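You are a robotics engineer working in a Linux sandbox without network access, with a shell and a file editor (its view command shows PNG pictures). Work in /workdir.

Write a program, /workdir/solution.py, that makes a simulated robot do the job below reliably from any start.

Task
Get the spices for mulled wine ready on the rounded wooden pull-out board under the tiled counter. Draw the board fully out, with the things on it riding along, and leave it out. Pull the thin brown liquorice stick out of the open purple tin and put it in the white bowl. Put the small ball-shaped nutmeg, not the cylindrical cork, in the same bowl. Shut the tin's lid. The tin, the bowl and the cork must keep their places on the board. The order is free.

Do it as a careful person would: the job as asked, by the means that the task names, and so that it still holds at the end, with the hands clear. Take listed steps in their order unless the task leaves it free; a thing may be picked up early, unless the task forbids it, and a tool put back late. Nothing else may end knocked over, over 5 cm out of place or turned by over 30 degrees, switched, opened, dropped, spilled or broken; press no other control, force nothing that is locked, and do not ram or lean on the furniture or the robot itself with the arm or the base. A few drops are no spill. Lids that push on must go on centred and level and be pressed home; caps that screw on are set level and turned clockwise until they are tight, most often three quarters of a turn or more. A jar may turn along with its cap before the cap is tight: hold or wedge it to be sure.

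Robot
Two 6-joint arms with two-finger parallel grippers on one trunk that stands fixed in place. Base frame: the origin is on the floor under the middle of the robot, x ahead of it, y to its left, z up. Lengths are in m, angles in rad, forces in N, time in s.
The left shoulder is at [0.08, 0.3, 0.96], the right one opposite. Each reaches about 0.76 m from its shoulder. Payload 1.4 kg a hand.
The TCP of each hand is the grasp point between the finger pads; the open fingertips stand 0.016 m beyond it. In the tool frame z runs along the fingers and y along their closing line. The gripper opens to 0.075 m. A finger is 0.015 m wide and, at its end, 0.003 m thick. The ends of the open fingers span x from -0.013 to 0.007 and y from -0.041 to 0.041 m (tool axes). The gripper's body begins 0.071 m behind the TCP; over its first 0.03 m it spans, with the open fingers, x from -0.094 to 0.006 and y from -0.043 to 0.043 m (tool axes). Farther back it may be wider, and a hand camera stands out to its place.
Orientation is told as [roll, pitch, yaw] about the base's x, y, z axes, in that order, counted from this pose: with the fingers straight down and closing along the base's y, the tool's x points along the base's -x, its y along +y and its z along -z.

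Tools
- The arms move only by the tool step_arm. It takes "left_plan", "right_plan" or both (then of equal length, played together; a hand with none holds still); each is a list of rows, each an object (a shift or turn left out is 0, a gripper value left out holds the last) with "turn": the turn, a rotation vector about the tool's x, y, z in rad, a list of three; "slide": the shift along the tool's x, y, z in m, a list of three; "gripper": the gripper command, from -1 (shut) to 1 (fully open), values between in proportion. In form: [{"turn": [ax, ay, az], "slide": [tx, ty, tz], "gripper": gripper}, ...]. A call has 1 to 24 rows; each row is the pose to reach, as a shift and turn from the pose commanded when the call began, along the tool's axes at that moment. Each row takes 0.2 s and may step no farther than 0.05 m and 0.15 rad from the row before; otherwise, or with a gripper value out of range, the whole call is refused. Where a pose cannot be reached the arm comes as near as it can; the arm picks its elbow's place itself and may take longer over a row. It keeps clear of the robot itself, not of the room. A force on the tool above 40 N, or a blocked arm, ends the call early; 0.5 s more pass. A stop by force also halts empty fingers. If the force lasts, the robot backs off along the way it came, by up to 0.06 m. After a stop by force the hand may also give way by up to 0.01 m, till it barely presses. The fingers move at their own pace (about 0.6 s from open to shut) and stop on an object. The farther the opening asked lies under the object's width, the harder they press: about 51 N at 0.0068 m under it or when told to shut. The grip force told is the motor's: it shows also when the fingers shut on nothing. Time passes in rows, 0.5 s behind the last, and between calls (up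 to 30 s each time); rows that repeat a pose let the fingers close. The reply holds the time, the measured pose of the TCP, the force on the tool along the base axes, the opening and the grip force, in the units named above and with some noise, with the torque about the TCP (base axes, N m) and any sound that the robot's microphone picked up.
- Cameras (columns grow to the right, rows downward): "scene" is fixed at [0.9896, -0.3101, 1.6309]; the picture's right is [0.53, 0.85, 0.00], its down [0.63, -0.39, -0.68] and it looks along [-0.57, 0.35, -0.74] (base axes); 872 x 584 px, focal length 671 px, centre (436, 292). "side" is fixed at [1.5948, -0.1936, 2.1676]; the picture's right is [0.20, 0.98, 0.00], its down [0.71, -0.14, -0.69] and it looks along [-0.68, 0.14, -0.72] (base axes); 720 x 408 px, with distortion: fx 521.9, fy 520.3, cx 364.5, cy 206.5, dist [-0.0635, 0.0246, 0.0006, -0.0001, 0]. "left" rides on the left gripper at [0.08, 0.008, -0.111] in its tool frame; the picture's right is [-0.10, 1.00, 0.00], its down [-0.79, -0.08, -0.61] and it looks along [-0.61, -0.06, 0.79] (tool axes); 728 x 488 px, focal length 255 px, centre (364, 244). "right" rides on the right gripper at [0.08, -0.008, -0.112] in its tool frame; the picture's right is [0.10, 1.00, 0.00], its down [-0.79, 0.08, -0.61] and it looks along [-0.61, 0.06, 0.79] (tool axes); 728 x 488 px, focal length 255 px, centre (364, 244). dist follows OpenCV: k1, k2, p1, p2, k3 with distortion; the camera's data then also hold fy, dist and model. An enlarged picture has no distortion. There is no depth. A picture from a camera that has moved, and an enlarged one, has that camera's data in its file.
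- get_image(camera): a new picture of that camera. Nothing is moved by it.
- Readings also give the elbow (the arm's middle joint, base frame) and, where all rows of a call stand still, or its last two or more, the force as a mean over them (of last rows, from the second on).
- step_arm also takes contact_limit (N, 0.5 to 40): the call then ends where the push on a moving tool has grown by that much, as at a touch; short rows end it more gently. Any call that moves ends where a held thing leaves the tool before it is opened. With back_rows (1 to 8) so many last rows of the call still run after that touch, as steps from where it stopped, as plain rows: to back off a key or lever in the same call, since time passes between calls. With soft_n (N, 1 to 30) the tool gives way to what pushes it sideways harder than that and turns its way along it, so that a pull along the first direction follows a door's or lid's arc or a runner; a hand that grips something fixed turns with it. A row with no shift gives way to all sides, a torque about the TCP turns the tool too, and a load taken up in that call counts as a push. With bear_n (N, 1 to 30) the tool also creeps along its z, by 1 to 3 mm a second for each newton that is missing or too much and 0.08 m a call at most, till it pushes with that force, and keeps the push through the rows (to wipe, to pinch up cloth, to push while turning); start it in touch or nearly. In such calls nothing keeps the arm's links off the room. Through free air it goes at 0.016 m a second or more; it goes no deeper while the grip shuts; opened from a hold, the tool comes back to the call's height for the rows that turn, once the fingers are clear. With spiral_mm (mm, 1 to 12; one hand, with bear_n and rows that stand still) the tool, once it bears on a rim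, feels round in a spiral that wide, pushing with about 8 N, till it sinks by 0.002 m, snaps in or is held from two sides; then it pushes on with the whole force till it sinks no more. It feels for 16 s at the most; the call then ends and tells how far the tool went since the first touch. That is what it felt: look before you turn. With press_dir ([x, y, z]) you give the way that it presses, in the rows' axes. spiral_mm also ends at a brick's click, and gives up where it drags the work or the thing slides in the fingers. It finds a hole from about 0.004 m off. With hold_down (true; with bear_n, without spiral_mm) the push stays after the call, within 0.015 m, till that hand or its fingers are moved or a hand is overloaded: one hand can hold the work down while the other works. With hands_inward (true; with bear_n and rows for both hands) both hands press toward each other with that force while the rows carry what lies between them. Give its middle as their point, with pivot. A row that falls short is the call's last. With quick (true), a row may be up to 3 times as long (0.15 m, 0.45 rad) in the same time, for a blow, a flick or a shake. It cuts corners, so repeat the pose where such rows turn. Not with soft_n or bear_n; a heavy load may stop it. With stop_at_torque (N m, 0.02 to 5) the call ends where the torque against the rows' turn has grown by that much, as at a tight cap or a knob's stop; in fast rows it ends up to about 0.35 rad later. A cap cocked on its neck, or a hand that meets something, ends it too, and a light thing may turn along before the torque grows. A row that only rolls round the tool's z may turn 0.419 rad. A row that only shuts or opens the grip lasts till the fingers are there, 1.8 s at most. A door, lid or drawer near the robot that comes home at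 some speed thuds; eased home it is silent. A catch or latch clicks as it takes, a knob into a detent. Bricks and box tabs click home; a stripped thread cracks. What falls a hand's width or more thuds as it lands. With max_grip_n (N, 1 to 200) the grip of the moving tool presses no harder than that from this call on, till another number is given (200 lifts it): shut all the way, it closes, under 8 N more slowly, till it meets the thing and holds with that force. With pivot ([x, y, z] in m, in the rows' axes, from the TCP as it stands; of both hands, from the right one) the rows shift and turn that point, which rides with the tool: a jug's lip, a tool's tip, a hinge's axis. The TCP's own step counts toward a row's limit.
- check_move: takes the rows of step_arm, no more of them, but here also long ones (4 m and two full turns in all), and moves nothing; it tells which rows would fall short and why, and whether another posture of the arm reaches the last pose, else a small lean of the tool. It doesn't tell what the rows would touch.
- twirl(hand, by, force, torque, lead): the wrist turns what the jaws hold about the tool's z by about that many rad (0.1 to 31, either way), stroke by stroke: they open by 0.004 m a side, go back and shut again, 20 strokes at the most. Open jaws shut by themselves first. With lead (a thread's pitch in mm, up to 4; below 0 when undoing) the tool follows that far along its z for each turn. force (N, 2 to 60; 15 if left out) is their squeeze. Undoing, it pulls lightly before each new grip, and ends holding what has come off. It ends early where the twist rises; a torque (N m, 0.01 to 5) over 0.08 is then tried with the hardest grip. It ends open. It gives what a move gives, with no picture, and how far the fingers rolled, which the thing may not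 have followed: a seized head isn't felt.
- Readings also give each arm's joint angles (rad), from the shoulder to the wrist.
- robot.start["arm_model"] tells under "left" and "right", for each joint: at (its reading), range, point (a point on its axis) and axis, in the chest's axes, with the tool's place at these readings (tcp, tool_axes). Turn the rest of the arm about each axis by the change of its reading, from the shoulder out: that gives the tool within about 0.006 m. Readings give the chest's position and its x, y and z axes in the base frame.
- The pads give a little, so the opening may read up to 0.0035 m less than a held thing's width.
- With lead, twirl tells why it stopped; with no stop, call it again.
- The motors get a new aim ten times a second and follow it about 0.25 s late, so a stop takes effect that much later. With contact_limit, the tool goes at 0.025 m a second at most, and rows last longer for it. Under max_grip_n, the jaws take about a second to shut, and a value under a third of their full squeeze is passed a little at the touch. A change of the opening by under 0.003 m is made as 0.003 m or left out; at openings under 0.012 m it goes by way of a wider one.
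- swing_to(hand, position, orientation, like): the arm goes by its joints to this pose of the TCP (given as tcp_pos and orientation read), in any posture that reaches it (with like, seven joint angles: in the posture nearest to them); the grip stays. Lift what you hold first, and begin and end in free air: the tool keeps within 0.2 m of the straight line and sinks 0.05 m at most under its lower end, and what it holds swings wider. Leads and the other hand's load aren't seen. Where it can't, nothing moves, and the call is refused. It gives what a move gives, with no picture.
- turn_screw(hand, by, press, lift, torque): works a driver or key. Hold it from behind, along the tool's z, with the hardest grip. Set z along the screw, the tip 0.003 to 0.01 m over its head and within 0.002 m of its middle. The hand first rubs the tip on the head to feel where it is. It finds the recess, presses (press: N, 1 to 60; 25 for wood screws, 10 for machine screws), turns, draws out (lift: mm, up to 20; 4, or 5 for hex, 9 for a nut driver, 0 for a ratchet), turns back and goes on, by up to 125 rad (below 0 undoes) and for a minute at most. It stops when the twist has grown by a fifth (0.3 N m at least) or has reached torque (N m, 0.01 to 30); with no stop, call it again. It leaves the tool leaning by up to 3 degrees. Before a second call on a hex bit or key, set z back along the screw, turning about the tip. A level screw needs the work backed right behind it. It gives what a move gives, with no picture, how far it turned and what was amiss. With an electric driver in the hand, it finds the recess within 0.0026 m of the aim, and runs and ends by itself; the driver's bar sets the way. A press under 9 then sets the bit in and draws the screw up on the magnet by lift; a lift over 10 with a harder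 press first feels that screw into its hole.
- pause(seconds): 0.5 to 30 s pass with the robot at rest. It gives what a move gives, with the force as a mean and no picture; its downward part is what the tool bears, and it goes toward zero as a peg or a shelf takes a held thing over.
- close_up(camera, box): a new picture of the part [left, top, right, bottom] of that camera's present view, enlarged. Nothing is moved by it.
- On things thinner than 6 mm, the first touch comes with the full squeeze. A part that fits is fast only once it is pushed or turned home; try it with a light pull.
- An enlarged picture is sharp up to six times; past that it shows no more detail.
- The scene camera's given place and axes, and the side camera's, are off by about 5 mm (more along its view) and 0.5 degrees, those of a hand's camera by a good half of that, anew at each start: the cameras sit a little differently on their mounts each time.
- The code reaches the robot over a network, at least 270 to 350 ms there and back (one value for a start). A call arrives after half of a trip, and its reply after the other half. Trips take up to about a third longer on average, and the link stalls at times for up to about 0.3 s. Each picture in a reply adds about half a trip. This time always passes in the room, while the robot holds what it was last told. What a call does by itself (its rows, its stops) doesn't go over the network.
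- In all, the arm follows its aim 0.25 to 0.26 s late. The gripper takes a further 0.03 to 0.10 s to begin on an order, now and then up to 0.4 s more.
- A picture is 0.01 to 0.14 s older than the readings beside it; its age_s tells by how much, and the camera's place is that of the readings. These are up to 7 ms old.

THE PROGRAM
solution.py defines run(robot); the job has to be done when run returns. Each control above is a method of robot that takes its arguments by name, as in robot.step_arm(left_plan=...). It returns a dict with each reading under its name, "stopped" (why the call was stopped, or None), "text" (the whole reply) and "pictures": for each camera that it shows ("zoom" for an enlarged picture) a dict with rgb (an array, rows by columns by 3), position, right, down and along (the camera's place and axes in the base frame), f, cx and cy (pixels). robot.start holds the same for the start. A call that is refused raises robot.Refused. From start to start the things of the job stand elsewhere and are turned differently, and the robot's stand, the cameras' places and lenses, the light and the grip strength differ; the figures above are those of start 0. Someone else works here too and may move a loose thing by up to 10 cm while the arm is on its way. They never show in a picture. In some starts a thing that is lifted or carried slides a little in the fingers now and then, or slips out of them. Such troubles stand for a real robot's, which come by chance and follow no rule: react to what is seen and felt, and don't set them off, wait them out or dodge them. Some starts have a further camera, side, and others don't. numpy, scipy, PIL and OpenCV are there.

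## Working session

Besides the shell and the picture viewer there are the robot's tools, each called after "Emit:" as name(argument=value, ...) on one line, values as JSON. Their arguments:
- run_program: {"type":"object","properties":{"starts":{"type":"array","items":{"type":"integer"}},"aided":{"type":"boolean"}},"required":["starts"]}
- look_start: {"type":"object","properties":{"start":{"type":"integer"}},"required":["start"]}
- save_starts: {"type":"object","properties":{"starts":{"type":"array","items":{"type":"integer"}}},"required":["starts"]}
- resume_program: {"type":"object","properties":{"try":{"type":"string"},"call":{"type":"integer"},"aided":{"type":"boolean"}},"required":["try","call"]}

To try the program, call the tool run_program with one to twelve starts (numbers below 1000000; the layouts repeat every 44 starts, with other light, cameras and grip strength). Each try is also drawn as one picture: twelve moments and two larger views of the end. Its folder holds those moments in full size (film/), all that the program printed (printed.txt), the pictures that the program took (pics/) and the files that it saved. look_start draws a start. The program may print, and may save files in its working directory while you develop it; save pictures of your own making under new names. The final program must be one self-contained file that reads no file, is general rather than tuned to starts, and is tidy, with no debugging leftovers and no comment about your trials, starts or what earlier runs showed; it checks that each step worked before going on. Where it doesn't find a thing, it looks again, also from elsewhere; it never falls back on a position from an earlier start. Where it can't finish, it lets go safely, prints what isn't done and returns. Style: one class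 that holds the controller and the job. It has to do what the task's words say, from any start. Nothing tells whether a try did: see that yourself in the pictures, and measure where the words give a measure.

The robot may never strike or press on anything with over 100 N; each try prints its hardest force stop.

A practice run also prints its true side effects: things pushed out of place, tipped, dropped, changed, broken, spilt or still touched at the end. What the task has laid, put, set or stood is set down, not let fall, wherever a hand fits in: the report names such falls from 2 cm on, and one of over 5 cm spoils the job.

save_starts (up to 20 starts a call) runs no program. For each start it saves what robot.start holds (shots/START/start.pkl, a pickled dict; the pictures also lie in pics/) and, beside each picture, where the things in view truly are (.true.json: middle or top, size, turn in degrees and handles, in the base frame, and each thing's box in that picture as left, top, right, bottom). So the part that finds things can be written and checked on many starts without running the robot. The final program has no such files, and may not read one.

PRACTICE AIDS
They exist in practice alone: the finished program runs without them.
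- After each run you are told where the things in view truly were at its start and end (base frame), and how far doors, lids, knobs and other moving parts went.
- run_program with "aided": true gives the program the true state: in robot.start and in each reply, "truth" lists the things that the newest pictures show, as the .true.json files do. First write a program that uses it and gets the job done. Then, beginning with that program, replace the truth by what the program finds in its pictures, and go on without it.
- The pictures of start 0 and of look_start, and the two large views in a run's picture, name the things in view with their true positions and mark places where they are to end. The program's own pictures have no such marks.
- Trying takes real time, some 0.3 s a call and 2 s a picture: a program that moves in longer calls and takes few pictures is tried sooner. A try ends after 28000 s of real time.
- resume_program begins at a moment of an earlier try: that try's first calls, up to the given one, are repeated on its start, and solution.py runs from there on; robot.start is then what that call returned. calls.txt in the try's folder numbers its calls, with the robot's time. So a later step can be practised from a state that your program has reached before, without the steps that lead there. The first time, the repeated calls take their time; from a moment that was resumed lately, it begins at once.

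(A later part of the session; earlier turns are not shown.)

```bash
cd /workdir/dev/n; sed -n 1,420p job.py
```

```text
"""Gets the spices for mulled wine ready on the pull-out board.

The scene camera places models of the counter, the board, the tin and the bowl. Each hand's camera is matched
to the same models, which tells how the arm's joints differ from their readings. All grips and paths are then
chosen by reach and by clearance from these models. Poses are 4 x 4 matrices; lengths are in m, angles in rad.
"""
import cv2
import numpy as np
from numpy.linalg import inv, norm
from scipy.ndimage import map_coordinates
from scipy.spatial import ConvexHull
from scipy.spatial.transform import Rotation

X, Y, Z = np.eye(3)
HANDS = ("right", "left")
JOINTS = [0, 1, 3, 4, 5, 6]
PARKED = np.array([-0.55, -0.1, 1.9, 1.1, 1.57, 0.0])
ELBOW_STRAIGHT, JOINT_RESERVE = 0.28, np.array([0.04, 0.04, 0.16, 0.04, 0.04, 0.04])
JOINT_DOUBT = np.r_[np.radians([1.2, 1.5, 1.5, 3, 2, 2]), 0.008, 0.008, 0.004]
JOINT_PLAY = np.r_[np.radians([0.15, 0.15, 0.15, 0.4, 0.4, 0.5]), 0, 0, 0]

# Sections through the hand, in tool axes: z, least x, greatest x, and the thickness or the half width.
FINGER = [(0.016, -0.003, 0.004, 0.004), (-0.015, -0.025, 0.006, 0.0086), (-0.052, -0.049, 0.006, 0.024),
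          (-0.071, -0.092, 0.006, 0.024)]
HAND_BLOCKS = [[(-0.071, -0.094, 0.006, 0.044), (-0.105, -0.094, 0.006, 0.044)],
               [(-0.105, -0.074, -0.014, 0.03), (-0.19, -0.074, -0.014, 0.03)],
               [(-0.106, -0.014, 0.065, 0.01), (-0.126, -0.014, 0.065, 0.01)],
               [(-0.1, 0.065, 0.1, 0.022), (-0.135, 0.065, 0.1, 0.022)]]
LINK_RADIUS, FULLY_OPEN = 0.05, 0.075

# The furniture and the vessels. Their frames lie in the board's top, with x toward the board's front.
BOARD_TOP, BOARD_THICKNESS, BOARD_FRONT = 0.8, 0.028, np.array([0.277, 0.315])
BOARD_OUT = 0.18
COUNTER_HEIGHTS = (0.05, 0.1)
TIN_HALF, TIN_HEIGHT, TIN_FLOOR = np.array([0.055, 0.07]), 0.064, 0.004
HINGE, LID_THICKNESS, LID_OPEN = np.array([0.056, 0, 0.066]), 0.006, np.radians(110)
CLASP = np.array([[-0.066, -0.009, 0.002], [-0.066, 0.009, 0.002]])
BOWL_PROFILE = [(0.035, 0), (0.048, 0.012), (0.064, 0.03), (0.071, 0.046), (0.075, 0.061)]
BOWL_RADIUS, BOWL_HEIGHT, BOWL_DEPTH = 0.073, 0.061, 0.057

# The loose things as capsules along their frame's x: half length and radius; then the opening that takes them.
CAPSULES = {"stick": (0.0375, 0.005), "nutmeg": (0.001, 0.0105), "cork": (0.011, 0.0115)}
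OPENINGS = {"stick": 0.026, "nutmeg": 0.046}
TILTS = np.radians([0, 7, 14, 21, 28, 34, 39, 43, 46, 48, 50, 57])

PURPLE, GREY, WOOD, WHITE = range(4)
HUES = {"tin": PURPLE, "bowl": WHITE, "board": WOOD, "counter": WHITE}
# The ways in which a surface may outshine a brown thing on it, as weights of log red, green and blue.
BACKDROPS = {"tin": [(2.5, -9, 7)], "bowl": [(0, 0, 2.5)], "board": [(4.5, 0, 0), (1.5, 6, -7.5)]}
# The evidence that a thing needs on each surface, and how much less will do where it is known to lie.
NEEDED = {"stick": {"tin": 0.35, "bowl": 0.3, "board": 0.48}, "nutmeg": {"tin": 0.52, "bowl": 0.3, "board": 0.45},
          "cork": {"board": 0.35}}
KNOWN = 0.13


def pose(place=(0, 0, 0), axes=np.eye(3)):
    place = np.asarray(place, float)
    frame = np.zeros(np.broadcast_shapes(place.shape[:-1], axes.shape[:-2]) + (4, 4))
    frame[..., :3, :3], frame[..., :3, 3], frame[..., 3, 3] = axes, place, 1
    return frame


def turn(axis, angle):
    vector = np.asarray(angle, float)[..., None] * axis
    return pose(axes=Rotation.from_rotvec(vector.reshape(-1, 3)).as_matrix().reshape(vector.shape + (3,)))


def turn_vector(frame):
    return Rotation.from_matrix(frame[..., :3, :3].reshape(-1, 3, 3)).as_rotvec().reshape(frame.shape[:-2] + (3,))


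def pointing(heading, tilt, lean=0.0):
    """Tool axes with the fingers tilted from straight down toward a heading, the camera behind them."""
    return turn(Z, heading) @ turn(Y, np.pi - np.asarray(tilt)) @ turn(X, lean)


def apply(frame, points):
    return points @ frame[..., :3, :3].swapaxes(-1, -2) + frame[..., None, :3, 3]


def unit(vector):
    return vector / (norm(vector, axis=-1, keepdims=True) + 1e-12)


def least_step(slopes, miss):
    """The damped least-squares step that makes up for a miss."""
    return np.linalg.solve(slopes @ slopes.swapaxes(-1, -2) + 1e-4 * np.eye(6), slopes @ miss[..., None])[..., 0]


def grid(*values):
    """All combinations of the values, one to a row."""
    return np.stack(np.meshgrid(*values, indexing="ij"), -1).reshape(-1, len(values)).astype(float)


def lathe(profile, count=36):
    """Points on the rings (radius, height) of a round thing."""
    angle = np.linspace(0, 2 * np.pi, count, endpoint=False)
    return np.vstack([np.c_[r * np.cos(angle), r * np.sin(angle), np.full(count, z)] for r, z in profile])


def rounded_box(half, heights, radius=0.0065):
    corners = grid((-1, 1), (-1, 1), heights) * np.append(half - radius, 1)
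    return (corners[:, None] + lathe([(radius, 0)], 8)).reshape(-1, 3)


def swell(points, radius):
    """Points round a ball at each of these points."""
    return (points[:, None] + radius * lathe([(0.6, -0.8), (1, 0), (0.6, 0.8)], 8)).reshape(-1, 3)


def box_distance(points, centre, half):
    beyond = np.abs(points - centre) - half
    return norm(np.maximum(beyond, 0), axis=-1) + np.minimum(beyond.max(-1), 0)


def hull_distance(points, corners):
    """At least how far points are from a convex part."""
    planes = np.unique(ConvexHull(corners).equations.round(6), axis=0)
    return np.maximum.reduce([points @ plane[:3] + plane[3] for plane in planes])


def border(half, height):
    """Points round a level rectangle."""
    share = np.linspace(-1, 1, 15)
    return np.vstack([grid(share, (-1, 1), [1]), grid((-1, 1), share, [1])]) * [*half, height]


def skin(corners, spacing):
    """Points all over a block that is given by its eight corners."""
    corners = corners.reshape(2, 2, 2, 3)
    for axis in range(3):
        length = norm(np.diff(corners, axis=axis), axis=-1).max()
        share = np.linspace(0, 1, int(length / spacing) + 2)
        corners = np.moveaxis(np.tensordot(np.c_[1 - share, share], corners, (1, axis)), 0, axis)
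    outer = np.ones(corners.shape[:3], bool)
    outer[1:-1, 1:-1, 1:-1] = False
    return corners[outer]


def finger_blocks(opening):
    return [np.array([(x, side * (opening / 2 + y), z) for z, x0, x1, thick in FINGER[k:k + 2]
                      for x in (x0, x1) for y in (0, thick)]) for k in range(3) for side in (1, -1)]


def hand_blocks():
    return [np.array([(x, y, z) for z, x0, x1, half in block for x in (x0, x1) for y in (-half, half)])
            for block in HAND_BLOCKS]


def make_view(picture):
    """A picture as its camera, its log colours and a map for each hue."""
    logs = np.log(cv2.GaussianBlur(picture["rgb"].astype(np.float32), (0, 0), 0.8) + 12)
    red, green, blue = np.moveaxis(logs, -1, 0)
    purple = np.clip(np.minimum(red + blue - 2 * green, 2 * (red - green) + 0.1), -0.1, 0.6)
    axes = np.stack([picture[key] for key in ("right", "down", "along")], 1)
    return {"frame": pose(picture["position"], axes), "f": picture["f"], "logs": logs,
            "centre": np.array([picture["cx"], picture["cy"]]) - 0.5, "clear": np.ones(red.shape, bool),
            "hues": np.stack([purple, np.minimum(blue - red, 0), np.maximum(green - blue, 0), blue / 2])}


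def project(view, points):
    local = (points - view["frame"][:3, 3]) @ view["frame"][:3, :3]
    return local[..., :2] / np.maximum(local[..., 2:], 0.005) * view["f"] + view["centre"]


def sample(image, pixels, layer=None):
    where = [pixels[..., 1], pixels[..., 0]]
    if layer is not None:
        where.insert(0, np.broadcast_to(layer, pixels.shape[:-1]))
    return map_coordinates(image, where, order=0 if image.dtype == bool else 1)


def cover(view, parts, grow=0):
    """The pixels that these convex parts cover."""
    mask = np.zeros(view["clear"].shape, np.uint8)
    for part in parts:
        part = part[(part - view["frame"][:3, 3]) @ view["frame"][:3, 2] > 0.005]
        if len(part) > 2:
            cv2.fillConvexPoly(mask, cv2.convexHull(np.round(project(view, part)).astype(np.int32)), 1)
    return cv2.dilate(mask, np.ones((2 * grow + 1,) * 2, np.uint8)) > 0


def outline(view, parts, hues, others=()):
    """Points on the outline of convex parts, their outward normals in the picture, and their hues."""
    found = []
    for k, (part, hue) in enumerate(zip(parts, hues)):
        pixels = project(view, part)
        ring = cv2.convexHull(pixels.astype(np.float32), returnPoints=False)[:, 0]
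        ring = np.append(ring, ring[0])
        sides = np.diff(pixels[ring], axis=0)
        run = np.append(0, np.cumsum(norm(sides, axis=1)))
        marks = np.arange(0, run[-1], 5)
        points = np.stack([np.interp(marks, run, values) for values in part[ring].T], 1)
        normals = unit(sides[np.searchsorted(run, marks, "right") - 1, ::-1] * [1, -1])
        at = project(view, points)
        keep = ~sample(cover(view, [*parts[:k], *parts[k + 1:], *others], 2), at)
        keep &= (np.abs(at - view["centre"]) < np.array(view["clear"].shape[::-1]) / 2 + 60).all(1)
        found.append((points[keep], normals[keep], np.full(keep.sum(), hue)))
    return [np.concatenate(column) for column in zip(*found)]


def contrast(view, pixels, normals, hues, reach):
    """By how much the hue drops across these edge points, and which of them are in sight."""
    inner, outer = pixels - reach * normals, pixels + reach * normals
    seen = sample(view["clear"], inner) & sample(view["clear"], outer)
    return (sample(view["hues"], inner, hues) - sample(view["hues"], outer, hues)) * seen, seen


class Job:
    """The controller of both arms, and the job."""

    def __init__(self, robot):
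        self.robot, self.state = robot, robot.start
        self.random = np.random.default_rng(0)
        self.chest = pose(self.state["chest position"], np.transpose(self.state["chest axes"]))
        self.fixed_cameras = [name for name in ("scene", "side") if name in robot.start["pictures"]]
        self.camera_shift = {name: np.zeros(3) for name in robot.start["pictures"]}
        self.error = {hand: np.zeros(9) for hand in HANDS}
        self.doubt = {hand: np.diag(JOINT_DOUBT ** 2) for hand in HANDS}
        self.frames = {}
        self.things = {}
        self.whereabouts = {"stick": "tin", "nutmeg": "board", "cork": "board"}
        self.lid = LID_OPEN
        self.drawn = None
        self.held = None
        self.working = None

    # Kinematics

    def joints(self, hand):
        return np.array(self.state[hand + "_joint angles"])[JOINTS]

    def opening(self, hand):
        return self.state[hand + "_gripper_width"]

    def chain(self, hand, joints, corrected=True):
        """The tool's pose, and a point on each joint's axis with that axis."""
        model, error = self.robot.start["arm_model"][hand], self.error[hand] * corrected
        frame = np.broadcast_to(pose(error[6:]) @ self.chest, joints.shape[:-1] + (4, 4))
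        points, axes = [], []
        for k, index in enumerate(JOINTS):
            point, axis = np.array(model["point"][index]), unit(np.array(model["axis"][index]))
            points.append(frame[..., :3, :3] @ point + frame[..., :3, 3])
            axes.append(frame[..., :3, :3] @ axis)
            frame = frame @ pose(point) @ turn(axis, joints[..., k] + error[k] - model["at"][index]) @ pose(-point)
        return frame @ pose(model["tcp"], np.transpose(model["tool_axes"])), np.stack(points, -2), np.stack(axes, -2)

    def tool(self, hand):
        return self.chain(hand, self.joints(hand))[0]

    def base(self, hand):
        return self.chain(hand, PARKED)[1][0]

    def limits(self, hand):
        low, high = np.array(self.robot.start["arm_model"][hand]["range"])[JOINTS].T
        low[2] = ELBOW_STRAIGHT
        return low, high

    def solve(self, hand, tools, guess):
        """The joint angles that come nearest to tool poses, and what they have to spare (below 0: out of reach)."""
        low, high = self.limits(hand)
        joints = np.broadcast_to(guess, tools.shape[:-2] + (6,))
        for _ in range(16):
            tool, points, axes = self.chain(hand, joints)
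            miss = np.concatenate([(tools - tool)[..., :3, 3], 0.2 * turn_vector(tools @ tool.swapaxes(-1, -2))], -1)
            if np.abs(miss).max() < 1e-4:
                break
            slopes = np.concatenate([np.cross(axes, tool[..., None, :3, 3] - points), 0.2 * axes], -1)
            step = least_step(slopes, miss)
            stuck = np.where(step < 0, joints <= low, joints >= high)
            step = least_step(slopes * ~stuck[..., None], miss)
            joints = np.clip(joints + step / np.maximum(2 * np.abs(step).max(-1, keepdims=True), 1), low, high)
        slack = (np.minimum(joints - low, high - joints) - JOINT_RESERVE).min(-1)
        return joints, np.where(norm(miss, axis=-1) < 1e-3, slack, -1)

    # The models of the room and of the arms

    def lid_frame(self):
        return self.frames["tin"] @ pose(HINGE) @ turn(Y, self.lid) @ pose(-TIN_HALF[0] * X)

    def parts(self, *names):
        """The convex parts of those named things that have been found."""
        board = lathe([(1, 0), (1, -BOARD_THICKNESS)], 72) * np.append(BOARD_FRONT, 1)
        shapes = {"tin": rounded_box(TIN_HALF, (0, TIN_HEIGHT)), "bowl": lathe(BOWL_PROFILE),
                  "board": np.vstack([board[board[:, 0] >= 0], board[board[:, 0] >= 0] * [0, 1, 1] - 0.15 * X]),
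                  "counter": grid((-0.3, 0), np.linspace(-0.5, 0.5, 11), COUNTER_HEIGHTS)}
        parts = [apply(self.frames[name], shapes[name]) for name in names if name in self.frames]
        if "tin" in names and "tin" in self.frames:
            parts.append(apply(self.lid_frame(), rounded_box(TIN_HALF + [0.001, 0], (0, LID_THICKNESS))))
        return parts

    def arm_parts(self, hand):
        tool, points, _ = self.chain(hand, self.joints(hand))
        links = [swell(points[k:k + 2], LINK_RADIUS) for k in range(1, 5)]
        return [apply(tool, block) for block in finger_blocks(self.opening(hand)) + hand_blocks()], links

    def inside_edge(self, points):
        """How far points lie within the board's edge, seen from above."""
        local = apply(inv(self.frames["board"]), points)[..., :2]
        return (1 - norm(np.maximum(local, [0, -np.inf]) / BOARD_FRONT, axis=-1)) * BOARD_FRONT.mean()

    def thing_distance(self, name, points):
        half, radius = CAPSULES[name]
        return box_distance(apply(inv(self.things[name]), points), 0, half * X) - radius

    def distance(self, points):
        """How far points are from the nearest obstacle."""
        tin, bowl, counter = (apply(inv(self.frames[name]), points) for name in ("tin", "bowl", "counter"))
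        across, above = norm(bowl[..., :2], axis=-1), bowl[..., 2] - BOWL_HEIGHT
        gaps = [np.maximum(box_distance(tin, 0, [*TIN_HALF + 0.002, TIN_HEIGHT]),
                           -box_distance(tin, (TIN_FLOOR + 1) * Z, [*TIN_HALF - 0.002, 1])),
                box_distance(apply(inv(self.lid_frame()), points), LID_THICKNESS / 2 * Z, [*TIN_HALF, LID_THICKNESS / 2]),
                np.where(above > 0, np.hypot(across - BOWL_RADIUS, above),
                         np.abs(np.hypot(across / BOWL_RADIUS, above / BOWL_DEPTH) - 1) * 0.065) - 0.003,
                np.maximum(-self.inside_edge(points), np.abs(tin[..., 2] + BOARD_THICKNESS / 2) - BOARD_THICKNESS / 2),
                box_distance(counter, [-1, 0, -1], [1, 2, 1 + COUNTER_HEIGHTS[1]]),
                box_distance(points - self.chest[:3, 3], [0, 0, -0.5], [0.14, 0.44, 0.425])]
        return np.min(gaps + [self.thing_distance(name, points) for name in self.things], axis=0)

    def rims(self):
        """Points on the edges that may poke into the hand, and their radii."""
        rims = [(apply(self.frames["tin"], border(TIN_HALF, TIN_HEIGHT - 0.001)), 0.001),
                (apply(self.lid_frame(), np.vstack([border(TIN_HALF, LID_THICKNESS / 2), CLASP])), LID_THICKNESS / 2),
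                (apply(self.frames["bowl"], lathe([(BOWL_RADIUS, BOWL_HEIGHT - 0.002)], 40)), 0.003)]
        rims += [(apply(frame, self.spine(name)), CAPSULES[name][1]) for name, frame in self.things.items()]
        return np.vstack([points for points, _ in rims]), np.hstack([[radius] * len(points) for points, radius in rims])

    def clearance(self, hand, joints, opening, touching=False):
        """How far the arm stays from all obstacles. When touching, the fingertips and their load don't count."""
        blocks = (finger_blocks(opening) + hand_blocks())[2 * touching:]
        tool, pivots, _ = self.chain(hand, joints)
        rims, radii = self.rims()
        rims, share = apply(inv(tool), rims), np.linspace(0.3, 1, 6)[:, None]
        forearm = np.concatenate([pivots[..., 2:3, :] * (1 - share) + pivots[..., 3:4, :] * share, pivots[..., 4:5, :]], -2)
        gaps = [self.distance(apply(tool, np.vstack([skin(block, 0.04) for block in blocks]))),
                self.distance(forearm) - LINK_RADIUS, *(hull_distance(rims, block) - radii for block in blocks)]
        if self.held and not touching:
            name, grasp = self.held
            gaps.append(self.distance(apply(tool @ grasp, self.spine(name))) - CAPSULES[name][1])
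        return np.min([gap.min(-1) for gap in gaps], axis=0)

    @staticmethod
    def spine(name):
        return np.outer(np.linspace(-1, 1, 9), CAPSULES[name][0] * X)

    def rest_height(self, name, where, frames):
        """The height of a thing's middle when it lies there."""
        half, radius = CAPSULES[name]
        if where == "bowl":
            ends = apply(inv(self.frames["bowl"]) @ frames, self.spine(name))
            across = np.minimum(norm(ends[..., :2], axis=-1).max(-1) / (BOWL_RADIUS - 0.003 - radius), 1)
            return BOARD_TOP + BOWL_HEIGHT - (BOWL_DEPTH - 0.003 - radius) * np.sqrt(1 - across ** 2)
        if where == "tin":
            return BOARD_TOP + radius + (TIN_FLOOR if self.lid > 0.5 else HINGE[2] + LID_THICKNESS)
        return BOARD_TOP + radius + half * (name == "cork")

    # Planning

    def choose(self, hand, routes, bonus, opening, enough=0.015, touching=True):
        """The best of these routes (rows of tool poses): its merit, its index and its joint angles."""
        best, order = (-np.inf, None, None), np.argsort(-bonus, kind="stable")
        for start in range(0, len(order), 150):
            some = order[start:start + 150]
            if best[0] > bonus[some[0]] + enough:
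                break
            joints, slack = self.solve(hand, routes[some, 0], np.array([0.3, 0.6, 1.6, 0.3, 1.4, 0]))
            some, joints = some[slack > 0], joints[slack > 0]
            if len(some):
                joints, slack = self.solve(hand, routes[some], joints[:, None])
                reached = slack.min(1) > 0
                some, joints, slack = some[reached], joints[reached], slack.min(1)[reached]
            if len(some):
                gap = self.clearance(hand, joints, opening, touching).min(1)
                merit = bonus[some] + np.minimum(gap, enough) + 3 * np.minimum(gap - 0.006, 0)
                merit = np.where(gap > 0, merit - 0.015 * np.maximum(0.15 - slack, 0), -np.inf)
                k = np.argmax(merit)
                best = max(best, (merit[k], some[k], joints[k]), key=lambda choice: choice[0])
        return best

    @staticmethod
    def from_above(tools, lift):
        """Routes down to these poses, a little aslant along the fingers."""
        upward = Z - 0.25 * tools[:, None, :3, 2] * [1, 1, 0]
        return pose(upward * lift * np.array([[1], [0.6], [0.3], [0]])) @ tools[:, None]

    def plan_grasp(self, hand, name, frame, where):
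        """The merit of the best way down to a thing, and that route."""
        if name == "stick":
            headings, leans, along = np.add.outer([0, np.pi], [-0.25, 0, 0.25]).ravel(), range(-3, 4), range(-2, 3)
        else:
            headings, leans, along = np.arange(24) * np.pi / 12, range(-1, 2), [0]
        heading, tilt, lean, along = (grid(headings, TILTS, leans, along) * [1, 1, 0.14, 0.01]).T
        tools = frame @ pose(np.outer(along, X)) @ pointing(heading, tilt, lean) @ pose([0.002, 0, -0.008])
        tips = apply(tools, np.vstack(finger_blocks(OPENINGS[name])[:2]))[..., 2].min(1)
        tools[:, 2, 3] += frame[2, 3] - CAPSULES[name][1] - tips
        bonus = -0.008 * np.abs(tilt - 0.35) - 0.016 * np.abs(lean) - 0.1 * np.abs(along)
        bonus -= 0.012 * np.abs(np.sin(heading)) * (name == "stick")
        routes = self.from_above(tools, 0.08 if where == "tin" else 0.06)
        merit, k, _ = self.choose(hand, routes, bonus, OPENINGS[name])
        return merit, None if k is None else routes[k]

    def set_downs(self, name, frame, tool, where, spots):
        """Ways to set a thing down at these spots: its frames there, the tool's routes, and how plain each is."""
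        pitches = (-0.2, 0, 0.2) if name == "stick" else np.linspace(-0.6, 0.6, 7)
        index, yaw, pitch = grid(range(len(spots)), np.linspace(-np.pi, np.pi, 24, endpoint=False), pitches).T
        level = pose(spots[index.astype(int)]) @ turn(Z, yaw)
        frames = level @ pose(axes=frame[:3, :3])
        frames[:, 2, 3] = self.rest_height(name, where, frames)
        level[:, 2, 3] = frames[:, 2, 3] + 0.004 + CAPSULES[name][0] * np.abs(pitch)
        tools = level @ turn(tool[:3, 1], pitch) @ pose(-frame[:3, 3]) @ tool
        bonus = -0.001 * np.abs(yaw) - (0.025 if name == "stick" else 0.003) * np.abs(pitch)
        return frames, self.from_above(tools, 0.06), bonus

    def plan_into_bowl(self, hand, name, frame, tool):
        centre = self.frames["bowl"][:3, 3]
        spots = centre + np.vstack([0 * X, lathe([(0.018, 0)], 8)])
        frames, routes, bonus = self.set_downs(name, frame, tool, "bowl", spots)
        bonus -= 0.1 * norm((frames[:, :3, 3] - centre)[:, :2], axis=1)
        for other in set(self.things) - {name}:
            gap = self.thing_distance(other, apply(frames, self.spine(name))).min(1) - CAPSULES[name][1]
```

```bash
cd /workdir/dev/n; sed -n 420,760p job.py
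```

```text
            gap = self.thing_distance(other, apply(frames, self.spine(name))).min(1) - CAPSULES[name][1]
            bonus += np.minimum(gap - 0.006, 0)
        merit, k, _ = self.choose(hand, routes, bonus, 2 * CAPSULES[name][1] + 0.012)
        return (merit, None, None) if k is None else (merit, routes[k], frames[k])

    def plan_relay(self, hand, name, frame, tool):
        """A free spot on the board where this hand can set a thing down for the other one."""
        spots = apply(self.frames["board"], grid(np.arange(-0.12, 0.26, 0.02), np.arange(-0.28, 0.28, 0.02), [0.025]))
        other = HANDS[hand == "right"]
        reach = norm((spots - self.base(hand))[:, :2], axis=1)
        spots = spots[(self.distance(spots) > 0.024) & (self.inside_edge(spots) > 0.035) & (reach < 0.68)]
        spots = spots[box_distance(apply(inv(self.frames["tin"]), spots), 0, [*TIN_HALF, 1]) > 0]
        spots = spots[norm(spots - self.frames["bowl"][:3, 3], axis=1) > BOWL_RADIUS + 0.02]
        frames, routes, bonus = self.set_downs(name, frame, tool, "board", spots)
        spines = apply(frames, self.spine(name))
        bonus += 0.3 * np.minimum(self.inside_edge(spines).min(1) - 0.05, 0)
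        bonus += np.minimum(self.distance(spines + 0.015 * Z).min(1) - 0.02, 0)
        bonus -= np.interp(norm((frames[:, :3, 3] - self.base(other))[:, :2], axis=1), (0.5, 0.68), (0, 0.01))
        best = (-np.inf, None, None)
        for _ in range(6):
            merit, k, _ = self.choose(hand, routes, bonus, OPENINGS[name], 0.02)
            if k is None or merit < best[0]:
                break
            lid, self.lid = self.lid, 0.0
            merit += np.clip(self.plan_grasp(other, name, frames[k], "board")[0] - 0.01, -0.012, 0)
            self.lid = lid
            best = max(best, (merit, routes[k], frames[k]), key=lambda choice: choice[0])
            far = norm(apply(frames, self.spine(name)) - spines[k], axis=-1).max(1) > 0.04
            frames, routes, bonus, spines = frames[far], routes[far], bonus[far], spines[far]
        return best

    # Motion

    def play(self, hand, path, pace):
        """Moves the arm along a path of joint angles, by at most pace in a row."""
        def resample(joints, run, count):
            return np.stack([np.interp(np.linspace(0, run[-1], count + 1), run, angles) for angles in joints.T], 1)

        path = np.vstack([self.joints(hand), path])
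        path = resample(path, np.arange(len(path)), 8 * len(path) + 24)
        tools = self.chain(hand, path, False)[0]
        steps = inv(tools[:-1]) @ tools[1:]
        run = np.append(0, np.cumsum(np.maximum(norm(steps[:, :3, 3], axis=1) / pace, norm(turn_vector(steps), axis=1) / 0.12)))
        tools = self.chain(hand, resample(path, run, int(run[-1]) + 1), False)[0]
        for start in range(0, len(tools) - 1, 24):
            moves = inv(tools[start]) @ tools[start + 1:start + 25]
            self.step(hand, [{"slide": move[:3, 3].tolist(), "turn": turn_vector(move).tolist()} for move in moves])
            if self.state["stopped"]:
                raise RuntimeError(f"the {hand} arm was stopped: {self.state['stopped']}")

    def step(self, hand, rows, **options):
        self.state = self.robot.step_arm(**{hand + "_plan": rows}, **options)

    def grip(self, hand, opening, force=200):
        self.step(hand, [{"gripper": 2 * opening / FULLY_OPEN - 1}], max_grip_n=force)

    def slide(self, hand, *tools, pace=0.012):
        """Moves the tool through these poses in straight lines."""
        path = [self.tool(hand)]
        for tool in tools:
            move = inv(path[-1]) @ tool
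            share = np.linspace(0, 1, int(norm(move[:3, 3]) / 0.02) + 2)[1:]
            path.extend(path[-1] @ pose(np.outer(share, move[:3, 3])) @ turn(turn_vector(move), share))
        path = np.array(path[1:])
        joints = self.solve(hand, path, self.joints(hand))[0]
        if norm((self.chain(hand, joints)[0] - path)[:, :3, 3], axis=1).max() > 0.02:
            raise RuntimeError(f"the {hand} arm doesn't reach that far")
        self.play(hand, joints, pace)

    def press(self, hand, force):
        """Lets the tool sink till it bears on what is under it."""
        self.step(hand, [{"slide": [0, 0, 0]}] * 10, bear_n=force, press_dir=(-self.tool(hand)[2, :3]).tolist())

    def settle(self, hand, tool, within=0.002):
        """Makes up for the arm's lag till the tool is at this pose."""
        for _ in range(3):
            miss = inv(self.tool(hand)) @ tool
            if norm(miss[:3, 3]) < within and norm(turn_vector(miss)) < 0.03:
                break
            self.slide(hand, tool)

    def travel(self, hand, goal):
        """Takes the arm to these joint angles on a curve that keeps clear; a load stays low and over the board."""
        start, share = self.joints(hand), np.linspace(0, 1, 22)[1:, None]
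        line = start + share * (goal - start)
        bends = np.hstack([3 * share * (1 - share) ** 2, 3 * share ** 2 * (1 - share)])
        margin = 0.035 if self.error[hand].any() else 0.06
        low, high = self.limits(hand)
        ends = self.clearance(hand, np.array([start, goal]), self.opening(hand)).min()
        best = np.zeros((2, 6))
        for spread in (0,) + (0.4, 0.3, 0.2, 0.15, 0.1, 0.07, 0.05) * 4:
            tries = best + spread * self.random.normal(size=(40 if spread else 1, 2, 6)) * [1, 1, 1, 1.5, 1, 0.7]
            tries[0] = best
            paths = np.clip(line + bends @ tries, low, high)
            gaps = self.clearance(hand, paths, self.opening(hand))
            places = self.chain(hand, paths)[0][..., :3, 3]
            cost = 3000 * (np.maximum(margin - gaps, 0) ** 2).sum(1) + 0.05 * norm(tries, axis=2).sum(1)
            if self.held:
                cost += 3 * places[..., 2].mean(1) + np.maximum(0.04 - self.inside_edge(places), 0).sum(1)
            k = np.argmin(cost)
            best = tries[k]
            if gaps[k].min() > 0.8 * min(margin, ends) and (spread == 0.05 or not self.held):
                break
        if gaps[k].min() < min(0.003, ends):
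            raise RuntimeError(f"no clear path for the {hand} arm")
        self.play(hand, paths[k], 0.02 if self.held else 0.035)

    def approach(self, hand, tool):
        """Brings the tool to a pose in free air, after the other arm has made room."""
        if self.working != hand:
            self.park()
        self.working = hand
        goal = self.choose(hand, tool[None, None], np.zeros(1), 0.0)[2]
        if goal is None:
            raise RuntimeError(f"the {hand} hand can't get there")
        self.travel(hand, goal[0])
        self.settle(hand, tool, 0.004)

    def park(self):
        if self.working:
            self.travel(self.working, PARKED)
        self.working = None

    # Seeing

    def align(self, view, edges, twists, spread):
        """Moves an outline along twists till it lies on the picture's edges.

        Gives the shift along each twist, its covariance, and how many points lie on an edge and are in sight.
        """
        points, normals, hues = edges
        motion = twists[:, :3] + np.cross(twists[:, 3:], points[:, None])
        stiffness, root = inv(spread), np.linalg.cholesky(spread)

        def pixels(shifts):
            return project(view, points + np.tensordot(shifts, motion, (-1, 1)))

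        shift = np.zeros(len(twists))
        for scale, reach in ((1, 14), (0.7, 12), (0.4, 9), (0.2, 6), (0.1, 4)):
            tries = np.vstack([shift, shift + scale * self.random.normal(size=(400, len(shift))) @ root.T])
            merit = np.clip(contrast(view, pixels(tries), normals, hues, reach)[0], -0.1, 0.35).sum(1)
            shift = tries[np.argmax(merit - 0.1 * (tries @ stiffness * tries).sum(1))]
        for reach in (10, 6, 4, 3, 2, 2):
            at, offsets = pixels(shift), np.arange(-2 * reach, 2 * reach + 1)
            slopes = ((pixels(shift + 1e-4 * np.eye(len(shift))) - at) * normals).sum(-1) / 1e-4
            drop, seen = contrast(view, at + offsets[:, None, None] * normals, normals, hues, 1.5 + reach / 4)
            weight, seen = np.maximum(drop, 0) ** 3, seen[2 * reach]
            peak = offsets[(weight * np.exp(-0.5 * (offsets / reach) ** 2)[:, None]).argmax(0)]
            weight *= np.abs(offsets[:, None] - peak) <= 3
            miss = offsets @ weight / (weight.sum(0) + 1e-9)
            trust = np.minimum(weight.max(0) / 0.25 ** 3, 1) * seen
            for _ in range(5):
                pull = slopes * trust / (1 + (2 * miss / reach) ** 2) ** 2 / (3 * reach)
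                firmness = pull @ slopes.T + stiffness
                change = np.linalg.solve(firmness, pull @ miss - stiffness @ shift)
                shift, miss = shift + change, miss - change @ slopes
        return shift, inv(firmness), ((np.abs(miss) < 2.5) & (trust > 0.2)).sum(), max(seen.sum(), 60)

    def edges(self, view, *names):
        parts = [(part, HUES[name]) for name in names for part in self.parts(name)]
        others = {"tin", "bowl", "counter" if "board" in names else "tin"} - set(names)
        edges = outline(view, *zip(*parts), self.parts(*others))
        if names[0] in ("board", "counter"):
            front = apply(inv(self.frames[names[0]]), edges[0])[:, 0] > (0.02 if names[0] == "board" else -0.001)
            edges = [column[front] for column in edges]
        return edges

    def fit(self, view, name, guesses, spread, least=0.45):
        """Finds where a modelled thing stands, starting from each guess; spread is in its x, y and yaw."""
        known, best = self.frames.get(name), (0, None)
        for guess in guesses:
            self.frames[name] = guess
            twists = np.array([[*guess[:3, 0], 0, 0, 0], [*guess[:3, 1], 0, 0, 0], [*np.cross(guess[:3, 3], Z), *Z]])
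            (x, y, yaw), _, hits, seen = self.align(view, self.edges(view, name), twists, np.diag(spread) ** 2)
            if hits > least * seen and hits > best[0]:
                best = (hits, guess @ pose([x, y, 0]) @ turn(Z, yaw))
        del self.frames[name]
        if best[0] or known is not None:
            self.frames[name] = best[1] if best[0] else known
        return best[0] > 0

    def picture(self, camera, around=None):
        """A view from a camera where it is believed to be; a fixed one is enlarged round the given points."""
        if camera in HANDS or around is None:
            view = make_view(self.robot.get_image(camera=camera)["pictures"][camera])
        else:
            whole = make_view(self.robot.start["pictures"][camera])
            pixels, size = project(whole, around), whole["clear"].shape[::-1]
            low, high = np.clip([pixels.min(0) - 10, pixels.max(0) + 10], 0, size)
            half = max(*(high - low) / size, 0.2) * np.array(size) / 2
            middle = np.clip((low + high) / 2, half, size - half)
            box = [int(value) for value in (*(middle - half), *(middle + half))]
            view = make_view(self.robot.close_up(camera=camera, box=box)["pictures"]["zoom"])
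        view["frame"] = view["frame"] @ pose(self.camera_shift[camera])
        if camera in HANDS:
            view["frame"] = self.tool(camera) @ inv(self.chain(camera, self.joints(camera), False)[0]) @ view["frame"]
        for hand in HANDS:
            blocks, links = self.arm_parts(hand)
            own = [*blocks[:4], np.vstack(blocks[4:7])]
            view["clear"] &= ~(cover(view, own, 3) if hand == camera else cover(view, blocks + links, 8))
        return view

    def look(self, camera, around=None):
        """A view that agrees with the models, or None. The scene camera moves the models, the others follow."""
        view = self.picture(camera, np.vstack(self.parts("tin", "bowl")) if around is None else around)
        if camera == "scene":
            for name, yaw in (("tin", 0.05), ("bowl", 0.001)):
                if not self.fit(view, name, [self.frames[name]], (0.012, 0.012, yaw), 0.55):
                    guesses = self.frames[name] @ pose(lathe([(0.04, 0), (0.08, 0)], 8))
                    self.fit(view, name, guesses, (0.02, 0.02, 2 * yaw), 0.8)
            return view
        if camera in HANDS:
            before, points, axes = self.chain(camera, self.joints(camera))
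            twists = -np.vstack([np.c_[np.cross(points, axes), axes], np.eye(6)[:3]])
            spread = self.doubt[camera] + np.diag(JOINT_PLAY ** 2)
        else:
            twists, spread = -np.c_[view["frame"][:3, :3].T, np.zeros((3, 3))], 0.02 ** 2 * np.eye(3)
        shift, doubt, hits, seen = self.align(view, self.edges(view, "tin", "bowl"), twists, spread)
        view["matched"] = hits > 0.55 * seen
        if view["matched"] and camera in HANDS:
            self.error[camera], self.doubt[camera] = self.error[camera] + shift, doubt
            view["frame"] = self.tool(camera) @ inv(before) @ view["frame"]
        elif view["matched"]:
            self.camera_shift[camera] += shift
            view["frame"] = view["frame"] @ pose(shift)
        return view if view["matched"] or camera in HANDS else None

    def peer(self, hand, target, side=0.0):
        """Takes a hand's camera to where it sees a point well, and looks."""
        toward = target - self.base(hand)
        swing, tilt, away = grid(np.linspace(-1.2, 1.2, 13), np.linspace(0.3, 1.1, 9), (0.13, 0.16, 0.19, 0.22, 0.25)).T
        tools = pose(target) @ pointing(np.arctan2(toward[1], toward[0]) + swing, tilt) @ pose(-0.02 * X - np.outer(away, Z))
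        bonus = -0.02 * np.abs(swing - side) - 0.02 * np.abs(tilt - 0.55) - 0.1 * away
        k = self.choose(hand, tools[:, None], bonus, self.opening(hand), 0.055, False)[1]
        if k is None:
            raise RuntimeError(f"the {hand} hand finds no place to look from")
        self.approach(hand, tools[k])
        return self.look(hand)

    def calibrate(self, hand):
        """Before a hand starts to work, it looks at the tin till its views match the models."""
        count = 2 if not self.error[hand].any() else int(self.working != hand)
        for side in (0.0, 0.5, -0.5, 0.25, -0.25, 0.8):
            if count:
                count -= self.peer(hand, self.frames["tin"][:3, 3] + 0.04 * Z, side)["matched"]
        if count:
            self.park()
            self.look("scene")
            raise RuntimeError(f"the {hand} camera doesn't make out the tin")
        if "nutmeg" not in self.things:
            self.spot("nutmeg", [hand])

    def centre_camera(self, hand):
        """Finds from the fingers in its picture how a hand's camera sits on its mount."""
        view = make_view(self.robot.start["pictures"][hand])
        tool = self.chain(hand, self.joints(hand), False)[0]
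        edges = outline(view, [apply(tool, block) for block in finger_blocks(self.opening(hand))[:4]], [GREY] * 4)
        twists = -np.c_[view["frame"][:3, :3].T, np.zeros((3, 3))]
        shift, _, hits, seen = self.align(view, edges, twists, 0.003 ** 2 * np.eye(3))
        self.camera_shift[hand] = shift * (hits > 0.25 * seen)

    def surface(self, view, where, name):
        """The pixels in which the tin's floor or lid, the bowl's inside or the board could show this thing."""
        box, lid, bowl, board, counter = *self.parts("tin"), *self.parts("bowl", "board", "counter")
        shown, hiding = {"board": (board, [box, lid, bowl, counter]), "bowl": (bowl, [lid]),
                         "tin": (box, [lid]) if self.lid > 0.5 else (lid, [])}[where]
        top = shown[:, 2].max()
        hiding.append(swell(apply(self.lid_frame(), CLASP), 0.008))
        hidden = ~cover(view, [shown[shown[:, 2] > top - 0.001]]) | cover(view, hiding)
        for other, frame in self.things.items():
            if other != name and self.whereabouts[other] == where:
                halo = CAPSULES[other][1] * (3.5 if where == "board" else 1.3)
                hidden |= cover(view, [swell(apply(frame, self.spine(other)), halo)])
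        if where == "board":
            hidden |= view["hues"][PURPLE] > 0.25
        above = view["frame"][2, 3] > top + 0.015
        return view["clear"] & (cv2.dilate(np.uint8(hidden), np.ones((5, 5))) == 0) & above

    @staticmethod
    def evidence(view, shades, surface, frames, half, radius):
        """How sharply a ball's or a rod's outline shows at each of these frames: -0.4 to 0.6, 0 where hidden."""
        ends = (np.arange(12 if radius > 0.008 else 4) + 0.5) * np.pi / (6 if radius > 0.008 else 2)
        sides = grid(np.linspace(-1, 1, int(half / 0.0025) + 2)[1:-1], (-np.pi / 2, np.pi / 2))
        along, angle = np.vstack([np.c_[np.sign(np.cos(ends)), ends], sides]).T[:, None, :, None]
        centre, axis = frames[:, None, :3, 3], frames[:, None, :3, 0]
        ray = unit(centre - view["frame"][:3, 3])
        across = unit(np.cross(axis, ray))
        lengthwise, sidewise = np.cos(angle) * np.cross(ray, across), np.sin(angle) * across
        if half > radius / 2:
            squash = np.abs((ray * axis).sum(-1, keepdims=True))
            rim = centre + (half + radius) * along * axis + radius * (squash * lengthwise + sidewise)
        else:
            rim = centre + radius * (lengthwise + sidewise)
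        pixels = np.linspace(*(project(view, rim + off * (lengthwise + sidewise)) for off in (-0.005, 0.005)), 6)
        profiles = np.array([sample(shade, pixels) for shade in shades])
        steps = profiles[:, 2:] - profiles[:, :-2] - 0.35 * np.maximum(profiles[:, -1:] - profiles[:, :1], 0)
        steps = np.clip(steps, 0, 1).max(0) * np.array([0.85, 1, 1, 0.85])[:, None, None]
        return ((steps.max(0) - 0.4) * sample(surface, pixels[[0, -2]]).all(0)).mean(1)

    def search(self, view, name, where, near=None):
        """The best evidence for a thing on one surface, or close to a frame there, and its frame."""
        half, radius = CAPSULES[name]
        if near is not None:
            spots = near[:3, 3] + grid(*[np.arange(-0.015, 0.016, 0.003)] * 2, [0])
        elif where == "board":
            spots = apply(self.frames["board"], grid(np.arange(-0.15, 0.28, 0.004), np.arange(-0.32, 0.32, 0.004), [0]))
            spots = spots[(self.inside_edge(spots) > 0) & (apply(inv(self.frames["counter"]), spots)[:, 0] > 0.02)]
        else:
            reach = TIN_HALF - radius if where == "tin" else (0.03, 0.03)
            spots = apply(self.frames[where], grid(*(np.arange(-r, r, 0.003) for r in reach), [0]))
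        shades = [view["logs"] @ np.float32(cue) for cue in BACKDROPS[where]]
        surface = self.surface(view, where, name)

        def rate(tries, half):
            frames = pose(tries[:, :3]) @ turn(Z, tries[:, 3]) @ turn(Y, np.pi / 2 * (name == "cork"))
            frames[:, 2, 3] = self.rest_height(name, where, frames)
            return self.evidence(view, shades, surface, frames, half, radius), frames

        spots = np.c_[spots, np.zeros(len(spots))]
        spots = spots[np.argsort(-rate(spots, 0.0 if name == "stick" else half)[0])[:300]]
        tries = np.vstack([spots + [0, 0, 0, k * np.pi / 20] for k in range(20 if name == "stick" else 1)])
        best = tries[np.argmax(rate(tries, half)[0])]
        for scale in (1, 1, 0.5):
            steps = scale * self.random.normal(size=(400, 4)) * [0.002 + half / 4, 0.002, 0, 0.06 * (name == "stick")]
            tries = best + steps @ turn(Z, best[3]).T
            best = tries[np.argsort(-rate(tries, half)[0])[:25]].mean(0)
        score, frames = rate(best[None], half)
        return score[0], frames[0]

    def recognise(self, view, name):
        """Tells whether a thing shows in a view. Its place is noted, or forgotten if that is seen to be empty."""
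        known, searches, in_sight = self.things.get(name), [], True
        if known is not None:
            pixels = project(view, apply(known, self.spine(name)))
            in_sight = sample(self.surface(view, self.whereabouts[name], name), pixels).mean() > 0.7
            searches.append((self.whereabouts[name], known))
        if in_sight:
            self.things.pop(name, None)
            searches += [(where, None) for where in NEEDED[name]]
        finds = []
        for where, near in searches:
```

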